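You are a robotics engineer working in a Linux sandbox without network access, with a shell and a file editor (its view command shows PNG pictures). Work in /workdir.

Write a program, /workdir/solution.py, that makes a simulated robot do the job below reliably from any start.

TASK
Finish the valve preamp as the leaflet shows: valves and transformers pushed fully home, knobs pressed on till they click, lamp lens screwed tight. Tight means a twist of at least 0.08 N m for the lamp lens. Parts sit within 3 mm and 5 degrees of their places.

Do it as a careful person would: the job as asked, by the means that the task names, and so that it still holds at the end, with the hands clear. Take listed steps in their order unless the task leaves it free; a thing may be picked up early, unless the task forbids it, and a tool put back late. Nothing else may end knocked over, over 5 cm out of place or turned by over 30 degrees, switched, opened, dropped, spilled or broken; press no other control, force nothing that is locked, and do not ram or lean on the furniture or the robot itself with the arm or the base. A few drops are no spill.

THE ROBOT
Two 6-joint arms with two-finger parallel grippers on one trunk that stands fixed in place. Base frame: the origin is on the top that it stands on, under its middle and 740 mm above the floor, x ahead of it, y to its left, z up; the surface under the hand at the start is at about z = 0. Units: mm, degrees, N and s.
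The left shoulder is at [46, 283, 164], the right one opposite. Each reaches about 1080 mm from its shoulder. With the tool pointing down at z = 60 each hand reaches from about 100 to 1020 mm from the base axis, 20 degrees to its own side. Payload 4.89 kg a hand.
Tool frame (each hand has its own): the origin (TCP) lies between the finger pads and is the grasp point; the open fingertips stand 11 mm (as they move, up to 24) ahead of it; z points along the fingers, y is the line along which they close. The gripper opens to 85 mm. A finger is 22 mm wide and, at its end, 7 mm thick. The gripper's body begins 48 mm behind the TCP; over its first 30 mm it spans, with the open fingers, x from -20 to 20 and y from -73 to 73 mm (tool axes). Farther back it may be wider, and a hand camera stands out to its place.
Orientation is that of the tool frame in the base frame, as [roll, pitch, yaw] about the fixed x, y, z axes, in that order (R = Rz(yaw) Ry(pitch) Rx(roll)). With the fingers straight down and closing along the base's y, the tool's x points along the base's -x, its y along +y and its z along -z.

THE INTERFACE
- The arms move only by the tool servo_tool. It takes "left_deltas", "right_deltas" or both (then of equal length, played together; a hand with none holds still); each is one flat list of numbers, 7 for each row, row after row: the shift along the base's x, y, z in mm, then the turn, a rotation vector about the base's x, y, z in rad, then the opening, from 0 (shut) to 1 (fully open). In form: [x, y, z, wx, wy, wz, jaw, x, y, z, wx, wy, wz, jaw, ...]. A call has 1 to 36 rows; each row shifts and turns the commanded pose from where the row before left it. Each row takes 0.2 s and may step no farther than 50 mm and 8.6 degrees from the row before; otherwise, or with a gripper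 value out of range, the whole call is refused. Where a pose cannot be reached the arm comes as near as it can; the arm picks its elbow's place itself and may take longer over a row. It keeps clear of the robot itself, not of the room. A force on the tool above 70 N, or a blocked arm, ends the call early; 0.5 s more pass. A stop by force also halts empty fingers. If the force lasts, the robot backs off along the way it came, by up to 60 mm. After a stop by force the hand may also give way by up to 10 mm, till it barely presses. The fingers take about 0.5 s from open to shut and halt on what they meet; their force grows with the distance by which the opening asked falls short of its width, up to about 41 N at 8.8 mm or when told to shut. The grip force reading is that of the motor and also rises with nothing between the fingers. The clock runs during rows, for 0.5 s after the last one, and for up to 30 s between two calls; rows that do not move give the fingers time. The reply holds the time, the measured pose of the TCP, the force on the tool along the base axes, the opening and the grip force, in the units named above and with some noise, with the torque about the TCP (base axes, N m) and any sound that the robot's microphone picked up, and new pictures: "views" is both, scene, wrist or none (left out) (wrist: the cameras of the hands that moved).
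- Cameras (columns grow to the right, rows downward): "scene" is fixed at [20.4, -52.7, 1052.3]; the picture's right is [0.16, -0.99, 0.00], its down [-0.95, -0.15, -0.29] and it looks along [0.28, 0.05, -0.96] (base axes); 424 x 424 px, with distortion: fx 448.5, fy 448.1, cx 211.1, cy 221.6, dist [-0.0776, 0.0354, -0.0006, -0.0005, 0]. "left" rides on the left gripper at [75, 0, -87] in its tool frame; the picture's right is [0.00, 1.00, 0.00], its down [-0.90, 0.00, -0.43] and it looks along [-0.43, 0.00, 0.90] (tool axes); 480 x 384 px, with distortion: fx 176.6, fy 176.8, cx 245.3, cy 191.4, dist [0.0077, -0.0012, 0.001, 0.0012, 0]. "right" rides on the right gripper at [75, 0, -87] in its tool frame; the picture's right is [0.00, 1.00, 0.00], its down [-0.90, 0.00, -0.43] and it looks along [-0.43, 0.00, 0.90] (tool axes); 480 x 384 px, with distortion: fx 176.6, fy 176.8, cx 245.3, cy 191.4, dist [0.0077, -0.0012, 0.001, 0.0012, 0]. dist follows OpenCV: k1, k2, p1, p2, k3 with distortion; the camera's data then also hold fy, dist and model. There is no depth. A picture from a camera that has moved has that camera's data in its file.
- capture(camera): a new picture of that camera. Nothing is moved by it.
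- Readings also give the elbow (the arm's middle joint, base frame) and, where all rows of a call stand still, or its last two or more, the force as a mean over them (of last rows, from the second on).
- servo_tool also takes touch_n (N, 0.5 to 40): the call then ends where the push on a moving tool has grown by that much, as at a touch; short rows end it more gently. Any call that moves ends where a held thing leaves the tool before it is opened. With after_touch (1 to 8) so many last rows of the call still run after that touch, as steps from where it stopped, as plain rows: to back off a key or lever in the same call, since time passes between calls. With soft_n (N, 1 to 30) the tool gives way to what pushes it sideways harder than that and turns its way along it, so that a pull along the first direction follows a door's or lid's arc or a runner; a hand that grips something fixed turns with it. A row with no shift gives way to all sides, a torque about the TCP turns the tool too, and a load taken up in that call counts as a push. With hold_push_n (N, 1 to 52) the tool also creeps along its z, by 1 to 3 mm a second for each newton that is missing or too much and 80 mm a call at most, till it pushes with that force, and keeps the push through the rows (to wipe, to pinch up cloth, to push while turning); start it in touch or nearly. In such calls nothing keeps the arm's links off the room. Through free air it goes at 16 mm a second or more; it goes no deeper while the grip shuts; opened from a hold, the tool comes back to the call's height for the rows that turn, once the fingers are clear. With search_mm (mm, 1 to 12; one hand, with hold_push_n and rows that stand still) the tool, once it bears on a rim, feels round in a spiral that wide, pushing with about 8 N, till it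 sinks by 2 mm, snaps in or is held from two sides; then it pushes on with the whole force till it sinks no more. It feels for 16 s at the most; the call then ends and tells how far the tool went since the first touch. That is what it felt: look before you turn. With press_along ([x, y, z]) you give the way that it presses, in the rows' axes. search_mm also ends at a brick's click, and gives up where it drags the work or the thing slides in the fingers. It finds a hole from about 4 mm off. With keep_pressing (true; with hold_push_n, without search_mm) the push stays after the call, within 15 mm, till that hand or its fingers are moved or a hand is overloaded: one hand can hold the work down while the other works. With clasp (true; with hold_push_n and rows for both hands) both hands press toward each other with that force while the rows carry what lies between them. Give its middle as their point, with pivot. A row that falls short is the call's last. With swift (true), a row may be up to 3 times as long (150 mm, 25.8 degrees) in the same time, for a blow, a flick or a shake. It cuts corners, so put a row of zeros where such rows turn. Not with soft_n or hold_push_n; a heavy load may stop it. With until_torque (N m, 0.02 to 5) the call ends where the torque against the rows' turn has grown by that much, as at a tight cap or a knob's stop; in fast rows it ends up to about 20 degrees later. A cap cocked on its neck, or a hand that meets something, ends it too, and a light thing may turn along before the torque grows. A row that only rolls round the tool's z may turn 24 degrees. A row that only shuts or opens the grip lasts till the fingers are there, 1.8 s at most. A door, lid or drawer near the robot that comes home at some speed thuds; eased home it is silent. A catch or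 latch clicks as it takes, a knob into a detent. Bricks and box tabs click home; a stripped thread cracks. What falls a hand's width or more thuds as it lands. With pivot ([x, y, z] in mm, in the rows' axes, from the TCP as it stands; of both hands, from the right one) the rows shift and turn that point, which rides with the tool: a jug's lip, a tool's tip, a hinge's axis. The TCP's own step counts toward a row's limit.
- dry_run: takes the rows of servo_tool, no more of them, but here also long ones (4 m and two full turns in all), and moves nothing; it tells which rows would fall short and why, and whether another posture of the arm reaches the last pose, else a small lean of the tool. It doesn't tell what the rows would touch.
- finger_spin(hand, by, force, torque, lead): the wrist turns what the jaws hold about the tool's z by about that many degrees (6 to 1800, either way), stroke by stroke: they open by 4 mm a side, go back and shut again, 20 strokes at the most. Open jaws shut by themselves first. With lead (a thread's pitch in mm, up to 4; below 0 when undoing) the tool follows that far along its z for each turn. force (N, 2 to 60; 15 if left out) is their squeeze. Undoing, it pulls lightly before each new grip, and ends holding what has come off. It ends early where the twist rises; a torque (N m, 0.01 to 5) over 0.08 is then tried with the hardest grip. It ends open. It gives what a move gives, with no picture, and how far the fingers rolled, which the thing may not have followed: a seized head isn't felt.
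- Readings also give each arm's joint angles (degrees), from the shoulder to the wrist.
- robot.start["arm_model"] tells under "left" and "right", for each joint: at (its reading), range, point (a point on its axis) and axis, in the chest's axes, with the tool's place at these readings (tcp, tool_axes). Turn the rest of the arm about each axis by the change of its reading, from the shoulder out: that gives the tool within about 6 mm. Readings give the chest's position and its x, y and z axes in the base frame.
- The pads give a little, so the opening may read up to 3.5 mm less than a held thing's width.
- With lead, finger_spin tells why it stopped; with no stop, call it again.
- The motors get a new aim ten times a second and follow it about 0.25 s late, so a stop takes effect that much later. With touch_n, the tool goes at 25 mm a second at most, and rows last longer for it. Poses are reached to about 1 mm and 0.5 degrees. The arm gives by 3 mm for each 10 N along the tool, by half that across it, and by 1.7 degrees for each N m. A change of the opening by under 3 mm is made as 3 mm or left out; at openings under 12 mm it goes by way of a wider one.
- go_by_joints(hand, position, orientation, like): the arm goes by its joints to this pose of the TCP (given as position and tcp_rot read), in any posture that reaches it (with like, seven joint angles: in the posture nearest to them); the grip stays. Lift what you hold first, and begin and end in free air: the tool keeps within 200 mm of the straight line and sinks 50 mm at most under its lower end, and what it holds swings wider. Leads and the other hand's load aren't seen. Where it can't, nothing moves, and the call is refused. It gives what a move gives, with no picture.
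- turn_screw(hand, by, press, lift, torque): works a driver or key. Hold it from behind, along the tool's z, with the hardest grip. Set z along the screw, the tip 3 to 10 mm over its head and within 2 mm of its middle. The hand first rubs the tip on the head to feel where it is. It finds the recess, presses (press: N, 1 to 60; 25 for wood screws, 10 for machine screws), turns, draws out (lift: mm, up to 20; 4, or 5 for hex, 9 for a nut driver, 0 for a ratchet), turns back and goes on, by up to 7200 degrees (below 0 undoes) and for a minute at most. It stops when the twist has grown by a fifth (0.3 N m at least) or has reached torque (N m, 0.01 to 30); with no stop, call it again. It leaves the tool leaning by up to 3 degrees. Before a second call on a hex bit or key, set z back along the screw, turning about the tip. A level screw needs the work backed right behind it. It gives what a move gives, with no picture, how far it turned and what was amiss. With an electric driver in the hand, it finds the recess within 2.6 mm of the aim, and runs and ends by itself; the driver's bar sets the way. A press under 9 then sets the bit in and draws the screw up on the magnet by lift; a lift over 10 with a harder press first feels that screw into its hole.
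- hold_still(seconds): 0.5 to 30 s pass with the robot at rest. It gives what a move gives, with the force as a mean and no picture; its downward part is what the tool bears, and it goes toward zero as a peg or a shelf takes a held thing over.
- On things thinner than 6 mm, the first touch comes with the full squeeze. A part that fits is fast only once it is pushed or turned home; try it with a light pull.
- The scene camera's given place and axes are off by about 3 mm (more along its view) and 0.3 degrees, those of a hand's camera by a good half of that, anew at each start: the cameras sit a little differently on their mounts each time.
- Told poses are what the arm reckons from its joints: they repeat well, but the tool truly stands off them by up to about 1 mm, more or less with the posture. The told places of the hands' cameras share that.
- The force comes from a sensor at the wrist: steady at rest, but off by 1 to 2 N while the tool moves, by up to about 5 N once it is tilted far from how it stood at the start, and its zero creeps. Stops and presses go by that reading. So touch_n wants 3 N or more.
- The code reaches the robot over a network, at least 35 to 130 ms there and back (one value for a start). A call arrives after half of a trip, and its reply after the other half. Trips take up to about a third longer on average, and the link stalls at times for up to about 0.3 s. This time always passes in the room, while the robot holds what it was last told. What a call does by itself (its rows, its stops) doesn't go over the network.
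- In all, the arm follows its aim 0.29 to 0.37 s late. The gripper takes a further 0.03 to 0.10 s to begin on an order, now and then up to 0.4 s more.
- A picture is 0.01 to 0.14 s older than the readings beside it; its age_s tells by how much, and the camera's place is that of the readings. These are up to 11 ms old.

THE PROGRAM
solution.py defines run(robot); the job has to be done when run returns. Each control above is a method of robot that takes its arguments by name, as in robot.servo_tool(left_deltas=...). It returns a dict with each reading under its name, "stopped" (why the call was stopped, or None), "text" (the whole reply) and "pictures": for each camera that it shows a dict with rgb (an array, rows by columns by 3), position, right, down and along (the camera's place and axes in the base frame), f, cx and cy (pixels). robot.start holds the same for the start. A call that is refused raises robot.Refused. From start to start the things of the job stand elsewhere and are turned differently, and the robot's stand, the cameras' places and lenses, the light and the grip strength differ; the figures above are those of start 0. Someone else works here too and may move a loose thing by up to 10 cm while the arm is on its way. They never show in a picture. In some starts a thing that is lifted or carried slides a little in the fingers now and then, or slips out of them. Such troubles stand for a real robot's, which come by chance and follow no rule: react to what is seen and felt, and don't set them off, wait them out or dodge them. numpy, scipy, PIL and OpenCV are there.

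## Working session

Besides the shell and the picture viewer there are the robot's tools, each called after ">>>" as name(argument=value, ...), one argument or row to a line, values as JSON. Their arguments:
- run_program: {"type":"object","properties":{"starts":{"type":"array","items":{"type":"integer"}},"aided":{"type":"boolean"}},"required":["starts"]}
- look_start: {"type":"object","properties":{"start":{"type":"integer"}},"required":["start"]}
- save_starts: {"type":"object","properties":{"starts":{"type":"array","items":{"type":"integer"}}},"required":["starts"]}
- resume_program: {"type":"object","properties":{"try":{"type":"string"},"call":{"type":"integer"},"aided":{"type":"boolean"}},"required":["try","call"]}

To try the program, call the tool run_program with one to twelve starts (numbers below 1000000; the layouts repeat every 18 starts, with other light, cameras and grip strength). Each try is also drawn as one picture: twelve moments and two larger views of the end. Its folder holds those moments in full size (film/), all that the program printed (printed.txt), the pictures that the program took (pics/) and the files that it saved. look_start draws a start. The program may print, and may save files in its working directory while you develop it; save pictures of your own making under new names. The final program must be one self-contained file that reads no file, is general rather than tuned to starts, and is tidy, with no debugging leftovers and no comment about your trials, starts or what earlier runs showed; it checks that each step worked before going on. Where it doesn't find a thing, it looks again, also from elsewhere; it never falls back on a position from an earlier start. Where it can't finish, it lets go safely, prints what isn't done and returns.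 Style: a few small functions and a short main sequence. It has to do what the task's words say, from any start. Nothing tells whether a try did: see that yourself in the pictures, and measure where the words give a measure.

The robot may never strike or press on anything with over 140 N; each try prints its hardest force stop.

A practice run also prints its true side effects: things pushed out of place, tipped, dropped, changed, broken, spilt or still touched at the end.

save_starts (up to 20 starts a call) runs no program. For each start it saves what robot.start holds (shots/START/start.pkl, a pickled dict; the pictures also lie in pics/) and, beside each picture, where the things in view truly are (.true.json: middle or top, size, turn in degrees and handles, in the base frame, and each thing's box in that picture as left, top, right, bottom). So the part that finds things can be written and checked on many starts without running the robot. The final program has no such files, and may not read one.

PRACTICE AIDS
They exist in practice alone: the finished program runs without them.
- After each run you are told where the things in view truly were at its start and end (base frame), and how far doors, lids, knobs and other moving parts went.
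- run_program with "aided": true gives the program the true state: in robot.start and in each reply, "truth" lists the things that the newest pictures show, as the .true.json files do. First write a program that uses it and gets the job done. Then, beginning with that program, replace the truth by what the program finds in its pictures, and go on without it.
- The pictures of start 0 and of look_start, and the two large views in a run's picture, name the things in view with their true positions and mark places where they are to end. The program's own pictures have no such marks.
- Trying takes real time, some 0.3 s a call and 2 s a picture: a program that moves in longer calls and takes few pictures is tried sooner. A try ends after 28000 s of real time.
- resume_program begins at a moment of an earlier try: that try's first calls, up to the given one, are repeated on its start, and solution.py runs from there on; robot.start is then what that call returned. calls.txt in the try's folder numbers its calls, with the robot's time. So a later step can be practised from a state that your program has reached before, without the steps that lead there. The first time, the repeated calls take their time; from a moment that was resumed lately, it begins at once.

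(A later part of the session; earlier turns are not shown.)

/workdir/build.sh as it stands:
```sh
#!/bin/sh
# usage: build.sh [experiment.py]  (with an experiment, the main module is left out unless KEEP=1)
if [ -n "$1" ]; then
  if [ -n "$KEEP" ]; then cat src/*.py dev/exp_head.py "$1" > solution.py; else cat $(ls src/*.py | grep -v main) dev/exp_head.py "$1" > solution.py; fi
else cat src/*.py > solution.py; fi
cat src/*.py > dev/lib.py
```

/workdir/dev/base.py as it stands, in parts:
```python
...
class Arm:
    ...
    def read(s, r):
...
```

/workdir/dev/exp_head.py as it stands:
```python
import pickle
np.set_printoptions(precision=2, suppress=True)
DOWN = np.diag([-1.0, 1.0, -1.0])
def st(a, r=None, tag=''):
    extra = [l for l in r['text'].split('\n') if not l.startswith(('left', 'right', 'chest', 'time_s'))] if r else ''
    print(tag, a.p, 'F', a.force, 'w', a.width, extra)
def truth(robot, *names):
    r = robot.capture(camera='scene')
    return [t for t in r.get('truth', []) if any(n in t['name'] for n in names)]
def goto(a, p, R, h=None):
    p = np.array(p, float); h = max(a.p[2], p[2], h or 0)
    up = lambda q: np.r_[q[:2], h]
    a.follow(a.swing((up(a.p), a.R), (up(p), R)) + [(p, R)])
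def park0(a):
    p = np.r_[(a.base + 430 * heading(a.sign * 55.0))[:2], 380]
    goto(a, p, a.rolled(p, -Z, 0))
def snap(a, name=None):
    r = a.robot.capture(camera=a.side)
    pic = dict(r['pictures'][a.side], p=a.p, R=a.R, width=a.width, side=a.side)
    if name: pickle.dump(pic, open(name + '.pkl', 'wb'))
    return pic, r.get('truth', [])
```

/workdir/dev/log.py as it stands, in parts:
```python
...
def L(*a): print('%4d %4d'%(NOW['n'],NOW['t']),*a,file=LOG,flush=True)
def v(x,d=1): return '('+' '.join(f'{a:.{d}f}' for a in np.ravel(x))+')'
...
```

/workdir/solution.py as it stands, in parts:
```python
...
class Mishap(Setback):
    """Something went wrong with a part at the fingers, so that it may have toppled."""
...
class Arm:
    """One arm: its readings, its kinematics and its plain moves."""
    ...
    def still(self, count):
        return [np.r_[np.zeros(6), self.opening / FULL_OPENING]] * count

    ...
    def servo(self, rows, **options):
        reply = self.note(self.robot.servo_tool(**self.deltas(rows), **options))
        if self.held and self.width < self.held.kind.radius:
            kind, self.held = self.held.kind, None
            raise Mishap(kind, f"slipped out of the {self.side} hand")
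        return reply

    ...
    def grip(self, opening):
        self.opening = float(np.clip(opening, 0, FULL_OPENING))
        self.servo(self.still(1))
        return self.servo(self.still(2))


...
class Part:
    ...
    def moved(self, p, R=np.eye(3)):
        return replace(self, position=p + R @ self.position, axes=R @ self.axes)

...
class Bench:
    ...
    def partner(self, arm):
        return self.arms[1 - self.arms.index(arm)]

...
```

```bash
cd /workdir; cat > dev/stress_tail.py <<'E'

_follow=Arm.follow; RND=[]
def follow(s,poses,step=45):
    if not RND: RND.append(np.random.default_rng(int(abs(s.robot.start['left_position'][0])*1000+abs(s.robot.start['right_position'][2])*7)))
    if s.held and BENCH[0].partner(s).held is None and not NOW.get('in_put') and RND[0].random()<(0.07 if s.held.kind.pins else 0.25):
        rows=s.rows(poses,min(step,20),5); k=int(RND[0].integers(len(rows)))+1; kind=s.held.kind; h=s.held; s.held=None; w=s.width
        rows=rows[:k]+[np.r_[r[:6],(w+12)/85] for r in rows[k:k+2] or s.still(1)]
        for f in range(0,len(rows),36): s.servo(rows[f:f+36])
        s.opening=w+12; L('INJECTED DROP',kind.name,v(h.moved(s.p,s.R).position,0),v(h.moved(s.p,s.R).axis,2)); s.grip(w+12); s.grip(0)
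        raise Mishap(kind,'was dropped on purpose')
    return _follow(s,poses,step)
Arm.follow=follow
E
cat dev/log.py dev/stress_tail.py > dev/stress.py; KEEP=1 ./build.sh dev/stress.py; python -c "import ast;ast.parse(open('solution.py').read())"; nohup sh -c 'for i in $(seq 40); do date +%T; free -m | sed -n 2p; ps -eo rss,pcpu --sort=-rss | head -2; sleep 30; done' > /tmp/mem.txt 2>&1 &
```

```text
(no output)
```

>>> run_program(
  starts=[48,49,50,36,40,56,60,71,37,39],
  aided=true,
)

```text
start 48: the program ran to its end; ended at 4415 s after 2159 calls; force stops 0; side effects: none; picture: runs/037_start48/film.png
truly, at the start (base frame, mm): tall glass valve middle [592.0, -82.0, 20.0], turned 144.0 degrees; short glass valve middle [403.0, 65.0, 48.0], turned -90.0 degrees; transformer module middle [445.0, -121.0, 18.0], turned -104.0 degrees; metal valve middle [505.0, 116.0, 15.0], turned 45.0 degrees; transformer module middle [261.0, -103.0, 20.0], turned -155.0 degrees; control knob middle [45.0, 114.0, 10.0], turned 142.0 degrees; control knob middle [266.0, 41.0, 14.0], turned -35.0 degrees; lamp lens middle [224.0, 121.0, 10.0], turned 151.0 degrees; tweeter middle [470.0, -175.0, 12.0], turned -90.0 degrees; leaflet middle [634.0, 190.0, 133.0], turned -90.0 degrees; preamp chassis middle [350.0, 305.0, 52.0], turned -90.0 degrees; valve rack middle [370.0, 5.0, 10.0], turned -90.0 degrees; woofer middle [380.0, -175.0, 19.0], turned -90.0 degrees; felt block middle [470.0, -265.0, 13.0], turned -90.0 degrees; crossover board middle [380.0, -265.0, 14.0], turned -90.0 degrees; port tube middle [295.0, -175.0, 18.0], turned -90.0 degrees
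truly, at the end (base frame, mm): tall glass valve middle [405.0, 335.0, 94.0], turned -135.0 degrees; short glass valve middle [405.0, 201.0, 80.0], turned 135.0 degrees; short glass valve middle [405.0, 268.0, 80.0], turned 0.0 degrees; transformer module middle [342.0, 409.0, 67.0], turned -135.0 degrees; metal valve middle [342.0, 270.0, 71.0], turned 45.0 degrees; metal valve middle [342.0, 340.0, 71.0], turned -90.0 degrees; transformer module middle [342.0, 201.0, 72.0], turned -90.0 degrees; control knob middle [290.0, 340.0, 65.0], turned -112.0 degrees; control knob middle [64.0, 12.0, 10.0], turned -61.0 degrees; control knob middle [290.0, 409.0, 65.0], turned 74.0 degrees; lamp lens middle [224.0, 121.0, 10.0], turned 151.0 degrees; leaflet middle [634.0, -400.0, 133.0], turned -90.0 degrees; baffle board middle [390.0, -570.0, 27.0], turned -90.0 degrees; speaker cabinet middle [341.0, -400.0, 50.0], turned -90.0 degrees; baffle rest middle [369.0, -570.0, 11.0], turned -90.0 degrees; felt block middle [470.0, -265.0, 13.0], turned -90.0 degrees
Setback: the short glass valve was dropped on purpose
Setback: the metal valve was dropped on purpose
Setback: the blue transformer was dropped on purpose
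Setback: the blue transformer was dropped on purpose
Setback: there is no way to get at a knob
Setback: the knob is not where it was
Setback: there is no way to get at a knob
Setback: there is no way to get at a knob
Setback: there is no way to get at a knob
Setback: there is no way to get at a knob
Setback: there is no way to get at a knob
Setback: there is no way to get at a knob
Setback: there is no way to get at a knob
Setback: there is no way to get at a knob
Not done: knob (third shaft), lamp lens (POWER)

start 49: the program ran to its end; ended at 4805 s after 2517 calls; force stops 0; side effects: none; picture: runs/037_start49/film.png
truly, at the start (base frame, mm): tall glass valve middle [465.0, -95.0, 62.0], turned -90.0 degrees; short glass valve middle [341.0, -95.0, 48.0], turned -90.0 degrees; short glass valve middle [250.0, -64.0, 19.0], turned 81.0 degrees; transformer module middle [486.0, 25.0, 17.0], turned -180.0 degrees; metal valve middle [433.0, -257.0, 15.0], turned 8.0 degrees; metal valve middle [372.0, -218.0, 15.0], turned -90.0 degrees; transformer module middle [565.0, -214.0, 17.0], turned 98.0 degrees; control knob middle [129.0, 102.0, 10.0], turned 125.0 degrees; control knob middle [94.0, -73.0, 10.0], turned 172.0 degrees; control knob middle [163.0, -243.0, 10.0], turned 92.0 degrees; lamp lens middle [485.0, -212.0, 10.0], turned -53.0 degrees; leaflet middle [634.0, -500.0, 133.0], turned -90.0 degrees; felt block middle [470.0, -365.0, 13.0], turned -90.0 degrees; leaflet middle [632.0, 84.0, 133.0], turned -89.0 degrees; crossover board middle [380.0, -365.0, 14.0], turned -90.0 degrees; speaker cabinet middle [341.0, -500.0, 50.0], turned -90.0 degrees
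truly, at the end (base frame, mm): tall glass valve middle [405.0, 235.0, 94.0], turned -135.0 degrees; short glass valve middle [405.0, 168.0, 80.0], turned 90.0 degrees; short glass valve middle [405.0, 101.0, 80.0], turned 135.0 degrees; transformer module middle [342.0, 309.0, 67.0], turned 134.0 degrees; metal valve middle [342.0, 240.0, 71.0], turned -180.0 degrees; metal valve middle [342.0, 170.0, 71.0], turned 45.0 degrees; transformer module middle [342.0, 101.0, 72.0], turned 134.0 degrees; control knob middle [290.0, 240.0, 65.0], turned -131.0 degrees; control knob middle [290.0, 309.0, 65.0], turned 97.0 degrees; control knob middle [317.0, 223.0, 62.0], turned 28.0 degrees; lamp lens middle [485.0, -212.0, 10.0], turned -53.0 degrees; leaflet middle [634.0, -500.0, 133.0], turned -90.0 degrees; speaker cabinet middle [341.0, -500.0, 50.0], turned -90.0 degrees; felt block middle [470.0, -365.0, 13.0], turned -90.0 degrees; crossover board middle [380.0, -365.0, 14.0], turned -90.0 degrees; baffle board middle [390.0, -670.0, 27.0], turned -90.0 degrees
Setback: the tall glass valve was dropped on purpose
Setback: the short glass valve was dropped on purpose
Setback: the metal valve did not come into the right hand
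Setback: the metal valve slipped out of the right hand
Setback: the metal valve slipped out of the right hand
Setback: the red transformer was dropped on purpose
Setback: the knob was dropped on purpose
Setback: the knob was dropped on purpose
Setback: the knob was dropped on purpose
Setback: the knob was dropped on purpose
Setback: the knob was dropped on purpose
Setback: the knob was dropped on purpose
Setback: there is no way to get at a knob
Setback: there is no way to get at a knob
Setback: there is no way to get at a knob
Setback: there is no way to get at a knob
Not done: knob (third shaft), lamp lens (POWER)

start 50: the program ran to its end; ended at 1591 s after 808 calls; force stops 0; side effects: none; picture: runs/037_start50/film.png
truly, at the start (base frame, mm): tall glass valve middle [465.0, -95.0, 62.0], turned -90.0 degrees; short glass valve middle [161.0, -163.0, 16.0], turned -63.0 degrees; short glass valve middle [283.0, -102.0, 19.0], turned 107.0 degrees; transformer module middle [403.0, -95.0, 35.0], turned -90.0 degrees; metal valve middle [681.0, -195.0, 16.0], turned -60.0 degrees; metal valve middle [148.0, -58.0, 15.0], turned -107.0 degrees; transformer module middle [480.0, 31.0, 17.0], turned -166.0 degrees; control knob middle [368.0, 16.0, 10.0], turned 113.0 degrees; control knob middle [203.0, -226.0, 10.0], turned -119.0 degrees; control knob middle [371.0, -205.0, 10.0], turned -62.0 degrees; lamp lens middle [161.0, 41.0, 10.0], turned -41.0 degrees; leaflet middle [634.0, 90.0, 133.0], turned -90.0 degrees; leaflet middle [634.0, -500.0, 133.0], turned -90.0 degrees; preamp chassis middle [350.0, 205.0, 52.0], turned -90.0 degrees; felt block middle [470.0, -365.0, 13.0], turned -90.0 degrees; tweeter middle [470.0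, -275.0, 12.0], turned -90.0 degrees
truly, at the end (base frame, mm): tall glass valve middle [405.0, 235.0, 94.0], turned 90.0 degrees; short glass valve middle [405.0, 168.0, 80.0], turned -179.0 degrees; short glass valve middle [405.0, 101.0, 80.0], turned -180.0 degrees; transformer module middle [403.0, -95.0, 35.0], turned -90.0 degrees; metal valve middle [681.0, -195.0, 16.0], turned -60.0 degrees; metal valve middle [342.0, 240.0, 71.0], turned 135.0 degrees; transformer module middle [480.0, 31.0, 17.0], turned -166.0 degrees; control knob middle [368.0, 16.0, 10.0], turned 113.0 degrees; control knob middle [203.0, -226.0, 10.0], turned -119.0 degrees; control knob middle [371.0, -205.0, 10.0], turned -62.0 degrees; lamp lens middle [161.0, 41.0, 10.0], turned -41.0 degrees; leaflet middle [634.0, -500.0, 133.0], turned -90.0 degrees; speaker cabinet middle [341.0, -500.0, 50.0], turned -90.0 degrees; felt block middle [470.0, -365.0, 13.0], turned -90.0 degrees; crossover board middle [380.0, -365.0, 14.0], turned -90.0 degrees; baffle board middle [390.0, -670.0, 27.0], turned -90.0 degrees
Setback: the metal valve seems to have moved
Setback: the metal valve did not come into the right hand
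Setback: the metal valve did not come into the right hand
Setback: the metal valve did not come into the right hand
Setback: the metal valve did not come into the right hand
Setback: the metal valve seems to have moved
Setback: the metal valve did not come into the right hand
Setback: the metal valve seems to have moved
Setback: the metal valve did not come into the right hand
Setback: the metal valve did not come into the right hand
Setback: the metal valve did not come into the right hand
Not done: metal valve (GAIN B), red transformer (MIC IN), blue transformer (LINE OUT), knob (first shaft), knob (second shaft), knob (third shaft), lamp lens (POWER)

start 36: the program ran to its end; ended at 4116 s after 2153 calls; force stops 0; side effects: none; picture: runs/037_start36/film.png
truly, at the start (base frame, mm): tall glass valve middle [465.0, -95.0, 62.0], turned -90.0 degrees; short glass valve middle [283.0, -70.0, 19.0], turned 169.0 degrees; short glass valve middle [196.0, -70.0, 16.0], turned -170.0 degrees; transformer module middle [486.0, 76.0, 17.0], turned -110.0 degrees; metal valve middle [287.0, 5.0, 19.0], turned 118.0 degrees; metal valve middle [314.0, -207.0, 16.0], turned -160.0 degrees; transformer module middle [572.0, -221.0, 17.0], turned -176.0 degrees; control knob middle [125.0, -1.0, 10.0], turned 14.0 degrees; control knob middle [224.0, 62.0, 10.0], turned 69.0 degrees; control knob middle [57.0, -69.0, 10.0], turned 136.0 degrees; lamp lens middle [175.0, 74.0, 10.0], turned -156.0 degrees; leaflet middle [634.0, 90.0, 133.0], turned -90.0 degrees; leaflet middle [634.0, -500.0, 133.0], turned -90.0 degrees; tweeter middle [470.0, -275.0, 12.0], turned -90.0 degrees; felt block middle [470.0, -365.0, 13.0], turned -90.0 degrees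; preamp chassis middle [350.0, 205.0, 52.0], turned -90.0 degrees
truly, at the end (base frame, mm): tall glass valve middle [405.0, 235.0, 94.0], turned 90.0 degrees; short glass valve middle [405.0, 101.0, 80.0], turned -89.0 degrees; short glass valve middle [405.0, 168.0, 80.0], turned 89.0 degrees; transformer module middle [342.0, 309.0, 67.0], turned -134.0 degrees; metal valve middle [342.0, 240.0, 71.0], turned 90.0 degrees; metal valve middle [342.0, 170.0, 71.0], turned -45.0 degrees; transformer module middle [216.0, -131.0, 34.0], turned -40.0 degrees; control knob middle [120.0, -1.0, 10.0], turned 10.0 degrees; control knob middle [229.0, 84.0, 10.0], turned 104.0 degrees; control knob middle [57.0, -69.0, 10.0], turned 136.0 degrees; lamp lens middle [175.0, 74.0, 10.0], turned -156.0 degrees; leaflet middle [634.0, -500.0, 133.0], turned -90.0 degrees; speaker cabinet middle [341.0, -500.0, 50.0], turned -90.0 degrees; felt block middle [470.0, -365.0, 13.0], turned -90.0 degrees; crossover board middle [380.0, -365.0, 14.0], turned -90.0 degrees; baffle board middle [390.0, -670.0, 27.0], turned -90.0 degrees
Setback: the short glass valve was dropped on purpose
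Setback: the short glass valve was dropped on purpose
Setback: the short glass valve was dropped on purpose
Setback: the metal valve was dropped on purpose
Setback: the metal valve was dropped on purpose
Setback: the red transformer slipped out of the left hand
Setback: the red transformer did not find its seat
Setback: the blue transformer was dropped on purpose
Setback: the left arm was stopped: stopped in row 3 (left hand): the held thing left the tool; the commanded pose is now the measured one
Setback: the blue transformer was dropped on purpose
Setback: there is no way to get at a blue transformer
Setback: there is no way to get at a blue transformer
Setback: there is no way to get at a blue transformer
Setback: there is no way to get at a blue transformer
Setback: there is no way to get at a blue transformer
Setback: there is no way to get at a blue transformer
Setback: there is no way to get at a blue transformer
Not done: blue transformer (LINE OUT), knob (first shaft), knob (second shaft), knob (third shaft), lamp lens (POWER)

start 40: the program ran to its end; ended at 3295 s after 1505 calls; force stops 0; side effects: none; picture: runs/037_start40/film.png
truly, at the start (base frame, mm): tall glass valve middle [491.0, 29.0, 20.0], turned 85.0 degrees; short glass valve middle [264.0, -43.0, 19.0], turned 78.0 degrees; short glass valve middle [124.0, -16.0, 15.0], turned 90.0 degrees; transformer module middle [514.0, -110.0, 17.0], turned 91.0 degrees; metal valve middle [314.0, 29.0, 15.0], turned 107.0 degrees; metal valve middle [569.0, -213.0, 15.0], turned 0.0 degrees; transformer module middle [160.0, -183.0, 17.0], turned 143.0 degrees; control knob middle [251.0, 9.0, 13.0], turned 39.0 degrees; control knob middle [203.0, -61.0, 10.0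], turned 88.0 degrees; control knob middle [136.0, 152.0, 10.0], turned 180.0 degrees; lamp lens middle [299.0, -228.0, 10.0], turned -90.0 degrees; leaflet middle [634.0, 90.0, 133.0], turned -90.0 degrees; leaflet middle [634.0, -500.0, 133.0], turned -90.0 degrees; felt block middle [470.0, -365.0, 13.0], turned -90.0 degrees; tweeter middle [470.0, -275.0, 12.0], turned -90.0 degrees; preamp chassis middle [350.0, 205.0, 52.0], turned -90.0 degrees
truly, at the end (base frame, mm): tall glass valve middle [405.0, 235.0, 94.0], turned -179.0 degrees; short glass valve middle [405.0, 101.0, 80.0], turned 90.0 degrees; short glass valve middle [405.0, 168.0, 80.0], turned 180.0 degrees; transformer module middle [342.0, 309.0, 67.0], turned -90.0 degrees; metal valve middle [342.0, 170.0, 71.0], turned -180.0 degrees; metal valve middle [342.0, 240.0, 71.0], turned 90.0 degrees; transformer module middle [342.0, 101.0, 72.0], turned 90.0 degrees; control knob middle [290.0, 170.0, 65.0], turned -46.0 degrees; control knob middle [290.0, 309.0, 65.0], turned -168.0 degrees; control knob middle [290.0, 240.0, 65.0], turned -75.0 degrees; lamp lens middle [290.0, 101.0, 65.0], turned 50.0 degrees; leaflet middle [634.0, -500.0, 133.0], turned -90.0 degrees; speaker cabinet middle [341.0, -500.0, 50.0], turned -90.0 degrees; felt block middle [470.0, -365.0, 13.0], turned -90.0 degrees; crossover board middle [380.0, -365.0, 14.0], turned -90.0 degrees; baffle board middle [390.0, -670.0, 27.0], turned -90.0 degrees
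Setback: the short glass valve was dropped on purpose
Setback: the short glass valve was dropped on purpose
Setback: the right arm was stopped: stopped in row 3 (right hand): the held thing left the tool; the commanded pose is now the measured one
Setback: the knob was dropped on purpose
Setback: the lamp lens was dropped on purpose

start 56: the program ran to its end; ended at 1953 s after 950 calls; force stops 0; side effects: none; picture: runs/037_start56/film.png
truly, at the start (base frame, mm): tall glass valve middle [415.0, -45.0, 62.0], turned -90.0 degrees; short glass valve middle [308.0, 76.0, 16.0], turned 72.0 degrees; metal valve middle [535.0, -162.0, 16.0], turned 14.0 degrees; transformer module middle [327.0, -165.0, 17.0], turned -98.0 degrees; control knob middle [430.0, 143.0, 10.0], turned -112.0 degrees; control knob middle [60.0, 71.0, 10.0], turned -22.0 degrees; control knob middle [434.0, 65.0, 10.0], turned 132.0 degrees; leaflet middle [570.0, 170.0, 133.0], turned -90.0 degrees; leaflet middle [584.0, -450.0, 133.0], turned -90.0 degrees; tweeter middle [420.0, -225.0, 12.0], turned -90.0 degrees; felt block middle [420.0, -315.0, 13.0], turned -90.0 degrees; preamp chassis middle [300.0, 255.0, 52.0], turned -90.0 degrees; woofer middle [330.0, -225.0, 19.0], turned -90.0 degrees; crossover board middle [330.0, -315.0, 14.0], turned -90.0 degrees; port tube middle [245.0, -225.0, 18.0], turned -90.0 degrees; valve rack middle [320.0, -45.0, 10.0], turned -90.0 degrees
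truly, at the end (base frame, mm): tall glass valve middle [355.0, 285.0, 94.0], turned 90.0 degrees; short glass valve middle [355.0, 218.0, 80.0], turned -136.0 degrees; short glass valve middle [355.0, 151.0, 80.0], turned -180.0 degrees; transformer module middle [292.0, 359.0, 67.0], turned 134.0 degrees; metal valve middle [292.0, 220.0, 71.0], turned -135.0 degrees; metal valve middle [292.0, 290.0, 71.0], turned -180.0 degrees; transformer module middle [292.0, 151.0, 72.0], turned 180.0 degrees; control knob middle [60.0, 71.0, 10.0], turned -22.0 degrees; control knob middle [255.0, 345.0, 62.0], turned -11.0 degrees; lamp lens middle [217.0, 0.0, 14.0], turned -167.0 degrees; leaflet middle [584.0, -450.0, 133.0], turned -90.0 degrees; speaker cabinet middle [291.0, -450.0, 50.0], turned -90.0 degrees; baffle board middle [340.0, -620.0, 27.0], turned -90.0 degrees; felt block middle [420.0, -315.0, 13.0], turned -90.0 degrees; baffle rest middle [319.0, -620.0, 11.0], turned -90.0 degrees; crossover board middle [330.0, -315.0, 14.0], turned -90.0 degrees
Setback: the knob was dropped on purpose
Setback: no hand reaches first shaft
Setback: no hand reaches first shaft
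Setback: no hand reaches first shaft
Setback: no hand reaches first shaft
Setback: no hand reaches first shaft
Setback: no hand reaches first shaft
Setback: no hand reaches first shaft
Setback: no hand reaches first shaft
Setback: no hand reaches first shaft
Not done: knob (first shaft), knob (second shaft), knob (third shaft), lamp lens (POWER)

start 60: the program ran to its end; ended at 3349 s after 1781 calls; force stops 0; side effects: none; picture: runs/037_start60/film.png
truly, at the start (base frame, mm): tall glass valve middle [415.0, -145.0, 62.0], turned -90.0 degrees; short glass valve middle [343.0, -26.0, 16.0], turned 83.0 degrees; short glass valve middle [353.0, -85.0, 48.0], turned -90.0 degrees; transformer module middle [70.0, -104.0, 17.0], turned 134.0 degrees; metal valve middle [126.0, -298.0, 16.0], turned -131.0 degrees; metal valve middle [86.0, -199.0, 16.0], turned -54.0 degrees; transformer module middle [519.0, -228.0, 17.0], turned -96.0 degrees; control knob middle [202.0, -235.0, 14.0], turned 34.0 degrees; control knob middle [426.0, 33.0, 10.0], turned 158.0 degrees; control knob middle [105.0, -6.0, 10.0], turned 39.0 degrees; lamp lens middle [268.0, -274.0, 10.0], turned 4.0 degrees; leaflet middle [581.0, 39.0, 133.0], turned -89.0 degrees; leaflet middle [584.0, -550.0, 133.0], turned -90.0 degrees; felt block middle [420.0, -415.0, 13.0], turned -90.0 degrees; speaker cabinet middle [291.0, -550.0, 50.0], turned -90.0 degrees; crossover board middle [330.0, -415.0, 14.0], turned -90.0 degrees
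truly, at the end (base frame, mm): tall glass valve middle [355.0, 185.0, 94.0], turned 91.0 degrees; short glass valve middle [355.0, 51.0, 80.0], turned 44.0 degrees; short glass valve middle [355.0, 118.0, 80.0], turned 90.0 degrees; transformer module middle [292.0, 259.0, 67.0], turned -90.0 degrees; metal valve middle [292.0, 120.0, 71.0], turned 45.0 degrees; metal valve middle [292.0, 190.0, 71.0], turned -90.0 degrees; transformer module middle [292.0, 51.0, 72.0], turned 135.0 degrees; control knob middle [203.0, -234.0, 14.0], turned 34.0 degrees; control knob middle [339.0, 152.0, 64.0], turned 119.0 degrees; control knob middle [105.0, -6.0, 10.0], turned 39.0 degrees; lamp lens middle [268.0, -274.0, 10.0], turned 4.0 degrees; leaflet middle [584.0, -550.0, 133.0], turned -90.0 degrees; felt block middle [420.0, -415.0, 13.0], turned -90.0 degrees; crossover board middle [330.0, -415.0, 14.0], turned -90.0 degrees; tweeter middle [420.0, -325.0, 12.0], turned -90.0 degrees; speaker cabinet middle [291.0, -550.0, 50.0], turned -90.0 degrees
Setback: the short glass valve was dropped on purpose
Setback: the right arm was stopped: stopped in row 3 (right hand): the held thing left the tool; the commanded pose is now the measured one
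Setback: the short glass valve was dropped on purpose
Setback: the metal valve was dropped on purpose
Setback: the knob was dropped on purpose
Setback: there is no way to get at a knob
Setback: there is no way to get at a knob
Setback: there is no way to get at a knob
Setback: there is no way to get at a knob
Setback: there is no way to get at a knob
Setback: there is no way to get at a knob
Setback: there is no way to get at a knob
Setback: there is no way to get at a knob
Setback: there is no way to get at a knob
Not done: knob (first shaft), knob (second shaft), knob (third shaft), lamp lens (POWER)

start 71: the program ran to its end; ended at 637 s after 430 calls; force stops 0; side effects: none; picture: runs/037_start71/film.png
truly, at the start (base frame, mm): tall glass valve middle [465.0, 5.0, 62.0], turned -90.0 degrees; short glass valve middle [388.0, 124.0, 16.0], turned 93.0 degrees; transformer module middle [123.0, -86.0, 17.0], turned 40.0 degrees; metal valve middle [608.0, -62.0, 16.0], turned 29.0 degrees; metal valve middle [109.0, 55.0, 16.0], turned -173.0 degrees; transformer module middle [262.0, 40.0, 22.0], turned 174.0 degrees; control knob middle [527.0, -90.0, 10.0], turned 152.0 degrees; control knob middle [208.0, 14.0, 10.0], turned 164.0 degrees; control knob middle [485.0, 118.0, 10.0], turned 90.0 degrees; lamp lens middle [194.0, 170.0, 10.0], turned -173.0 degrees; tweeter middle [470.0, -175.0, 12.0], turned -90.0 degrees; felt block middle [470.0, -265.0, 13.0], turned -90.0 degrees; leaflet middle [634.0, -400.0, 133.0], turned -90.0 degrees; woofer middle [380.0, -175.0, 19.0], turned -90.0 degrees; leaflet middle [623.0, 204.0, 133.0], turned -90.0 degrees; valve rack middle [370.0, 5.0, 10.0], turned -90.0 degrees
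truly, at the end (base frame, mm): tall glass valve middle [405.0, 335.0, 94.0], turned 91.0 degrees; short glass valve middle [68.0, 117.0, 16.0], turned 80.0 degrees; short glass valve middle [388.0, 124.0, 16.0], turned 93.0 degrees; metal valve middle [608.0, -62.0, 16.0], turned 29.0 degrees; metal valve middle [109.0, 55.0, 16.0], turned -173.0 degrees; transformer module middle [262.0, 40.0, 22.0], turned 174.0 degrees; control knob middle [527.0, -90.0, 10.0], turned 152.0 degrees; control knob middle [208.0, 14.0, 10.0], turned 164.0 degrees; control knob middle [485.0, 118.0, 10.0], turned 90.0 degrees; lamp lens middle [194.0, 170.0, 10.0], turned -173.0 degrees; leaflet middle [634.0, -400.0, 133.0], turned -90.0 degrees; baffle board middle [390.0, -570.0, 27.0], turned -90.0 degrees; speaker cabinet middle [341.0, -400.0, 50.0], turned -90.0 degrees; baffle rest middle [369.0, -570.0, 11.0], turned -90.0 degrees; preamp chassis middle [350.0, 305.0, 52.0], turned -90.0 degrees; felt block middle [470.0, -265.0, 13.0], turned -90.0 degrees
Setback: the short glass valve was dropped on purpose
Setback: the left arm fell short
Setback: the left arm fell short
Setback: the left arm fell short
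Setback: the left arm fell short
Setback: the left arm fell short
Setback: the left arm fell short
Setback: the left arm fell short
Setback: the left arm fell short
Setback: the left arm fell short
Not done: short glass valve (DRIVER), short glass valve (OUTPUT), metal valve (GAIN A), metal valve (GAIN B), red transformer (MIC IN), blue transformer (LINE OUT), knob (first shaft), knob (second shaft), knob (third shaft), lamp lens (POWER)

start 37: the program ran to its end; ended at 3616 s after 1841 calls; force stops 0; side effects: none; picture: runs/037_start37/film.png
truly, at the start (base frame, mm): tall glass valve middle [465.0, 5.0, 62.0], turned -90.0 degrees; short glass valve middle [184.0, 205.0, 16.0], turned -74.0 degrees; short glass valve middle [318.0, 117.0, 16.0], turned 160.0 degrees; transformer module middle [437.0, -139.0, 18.0], turned -108.0 degrees; metal valve middle [80.0, 158.0, 15.0], turned 109.0 degrees; metal valve middle [574.0, -106.0, 16.0], turned -4.0 degrees; transformer module middle [158.0, -166.0, 17.0], turned 167.0 degrees; control knob middle [484.0, 211.0, 10.0], turned -138.0 degrees; control knob middle [272.0, 28.0, 14.0], turned -90.0 degrees; control knob middle [180.0, -83.0, 10.0], turned 117.0 degrees; lamp lens middle [299.0, -97.0, 13.0], turned -96.0 degrees; leaflet middle [628.0, 183.0, 133.0], turned -92.0 degrees; tweeter middle [470.0, -175.0, 12.0], turned -90.0 degrees; preamp chassis middle [350.0, 305.0, 52.0], turned -90.0 degrees; felt block middle [470.0, -265.0, 13.0], turned -90.0 degrees; leaflet middle [634.0, -400.0, 133.0], turned -90.0 degrees
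truly, at the end (base frame, mm): tall glass valve middle [405.0, 335.0, 94.0], turned 90.0 degrees; short glass valve middle [405.0, 268.0, 80.0], turned 135.0 degrees; short glass valve middle [405.0, 201.0, 80.0], turned 180.0 degrees; transformer module middle [342.0, 409.0, 67.0], turned -180.0 degrees; metal valve middle [342.0, 340.0, 71.0], turned -90.0 degrees; metal valve middle [342.0, 270.0, 71.0], turned 180.0 degrees; transformer module middle [342.0, 201.0, 72.0], turned -90.0 degrees; control knob middle [370.0, 325.0, 64.0], turned 132.0 degrees; control knob middle [290.0, 409.0, 65.0], turned -46.0 degrees; control knob middle [180.0, -83.0, 10.0], turned 117.0 degrees; lamp lens middle [299.0, -97.0, 13.0], turned -96.0 degrees; leaflet middle [634.0, -400.0, 133.0], turned -90.0 degrees; baffle board middle [390.0, -570.0, 27.0], turned -90.0 degrees; speaker cabinet middle [341.0, -400.0, 50.0], turned -90.0 degrees; baffle rest middle [369.0, -570.0, 11.0], turned -90.0 degrees; felt block middle [470.0, -265.0, 13.0], turned -90.0 degrees
Setback: the short glass valve was dropped on purpose
Setback: the blue transformer was dropped on purpose
Setback: the knob was dropped on purpose
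Setback: the knob was dropped on purpose
Setback: the right arm was stopped: stopped in row 3 (right hand): the held thing left the tool; the commanded pose is now the measured one
Setback: the knob was dropped on purpose
Setback: there is no way to get at a knob
Setback: there is no way to get at a knob
Setback: there is no way to get at a knob
Setback: there is no way to get at a knob
Setback: there is no way to get at a knob
Setback: there is no way to get at a knob
Not done: knob (second shaft), knob (third shaft), lamp lens (POWER)

start 39: the program ran to its end; ended at 4132 s after 2014 calls; force stops 0; side effects: none; picture: runs/037_start39/film.png
truly, at the start (base frame, mm): tall glass valve middle [328.0, -41.0, 40.0], turned -39.0 degrees; short glass valve middle [284.0, -163.0, 19.0], turned -170.0 degrees; short glass valve middle [431.0, 27.0, 16.0], turned 74.0 degrees; transformer module middle [491.0, 40.0, 17.0], turned 106.0 degrees; metal valve middle [280.0, -23.0, 20.0], turned -171.0 degrees; metal valve middle [127.0, -78.0, 16.0], turned -95.0 degrees; transformer module middle [465.0, -155.0, 40.0], turned -90.0 degrees; control knob middle [160.0, -175.0, 10.0], turned 157.0 degrees; control knob middle [616.0, -166.0, 10.0], turned -90.0 degrees; lamp lens middle [530.0, -223.0, 10.0], turned -127.0 degrees; leaflet middle [628.0, 91.0, 133.0], turned -90.0 degrees; leaflet middle [634.0, -500.0, 133.0], turned -90.0 degrees; felt block middle [470.0, -365.0, 13.0], turned -90.0 degrees; tweeter middle [470.0, -275.0, 12.0], turned -90.0 degrees; woofer middle [380.0, -275.0, 19.0], turned -90.0 degrees; crossover board middle [380.0, -365.0, 14.0], turned -90.0 degrees
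truly, at the end (base frame, mm): tall glass valve middle [405.0, 235.0, 94.0], turned -44.0 degrees; short glass valve middle [405.0, 168.0, 80.0], turned 135.0 degrees; short glass valve middle [405.0, 101.0, 80.0], turned 135.0 degrees; transformer module middle [342.0, 309.0, 67.0], turned 89.0 degrees; metal valve middle [342.0, 170.0, 71.0], turned -90.0 degrees; transformer module middle [342.0, 101.0, 72.0], turned 45.0 degrees; control knob middle [290.0, 309.0, 65.0], turned -61.0 degrees; control knob middle [290.0, 240.0, 65.0], turned -23.0 degrees; control knob middle [290.0, 170.0, 65.0], turned 34.0 degrees; leaflet middle [634.0, -500.0, 133.0], turned -90.0 degrees; speaker cabinet middle [341.0, -500.0, 50.0], turned -90.0 degrees; felt block middle [470.0, -365.0, 13.0], turned -90.0 degrees; crossover board middle [380.0, -365.0, 14.0], turned -90.0 degrees; baffle board middle [390.0, -670.0, 27.0], turned -90.0 degrees; thumb nut middle [285.0, -390.0, 7.0], turned 90.0 degrees; tweeter middle [470.0, -275.0, 12.0], turned -90.0 degrees
Setback: the metal valve slipped out of the left hand
Setback: the metal valve slipped out of the left hand
Setback: the knob was dropped on purpose
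Setback: the knob was dropped on purpose
Setback: the knob was dropped on purpose
Setback: the knob was dropped on purpose
Setback: the knob was dropped on purpose
Setback: the knob was dropped on purpose
```

```bash
cd /workdir; ls; wc -l src/*.py; ls runs | tail -30; cat build.sh
```

```text
build.sh
data
dev
dry.txt
log.txt
pics
runs
shots
solution.py
src
start0
truths.py
   54 src/00_head.py
  187 src/10_arm.py
  126 src/20_view.py
   95 src/30_chassis.py
  226 src/40_shapes.py
  172 src/50_bench.py
  251 src/60_plans.py
  229 src/70_world.py
   93 src/75_ways.py
  229 src/80_work.py
   37 src/90_main.py
 1699 total
032_start13
032_start14
032_start15
032_start16
032_start17
032_start2
032_start6
032_start7
032_start8
033_start2
034_start17
035_start2
036_start38
036_start41
036_start42
036_start43
036_start44
036_start45
036_start47
036_start53
037_start36
037_start37
037_start39
037_start40
037_start48
037_start49
037_start50
037_start56
037_start60
037_start71
#!/bin/sh
# usage: build.sh [experiment.py]  (with an experiment, the main module is left out unless KEEP=1)
if [ -n "$1" ]; then
  if [ -n "$KEEP" ]; then cat src/*.py dev/exp_head.py "$1" > solution.py; else cat $(ls src/*.py | grep -v main) dev/exp_head.py "$1" > solution.py; fi
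else cat src/*.py > solution.py; fi
cat src/*.py > dev/lib.py
```

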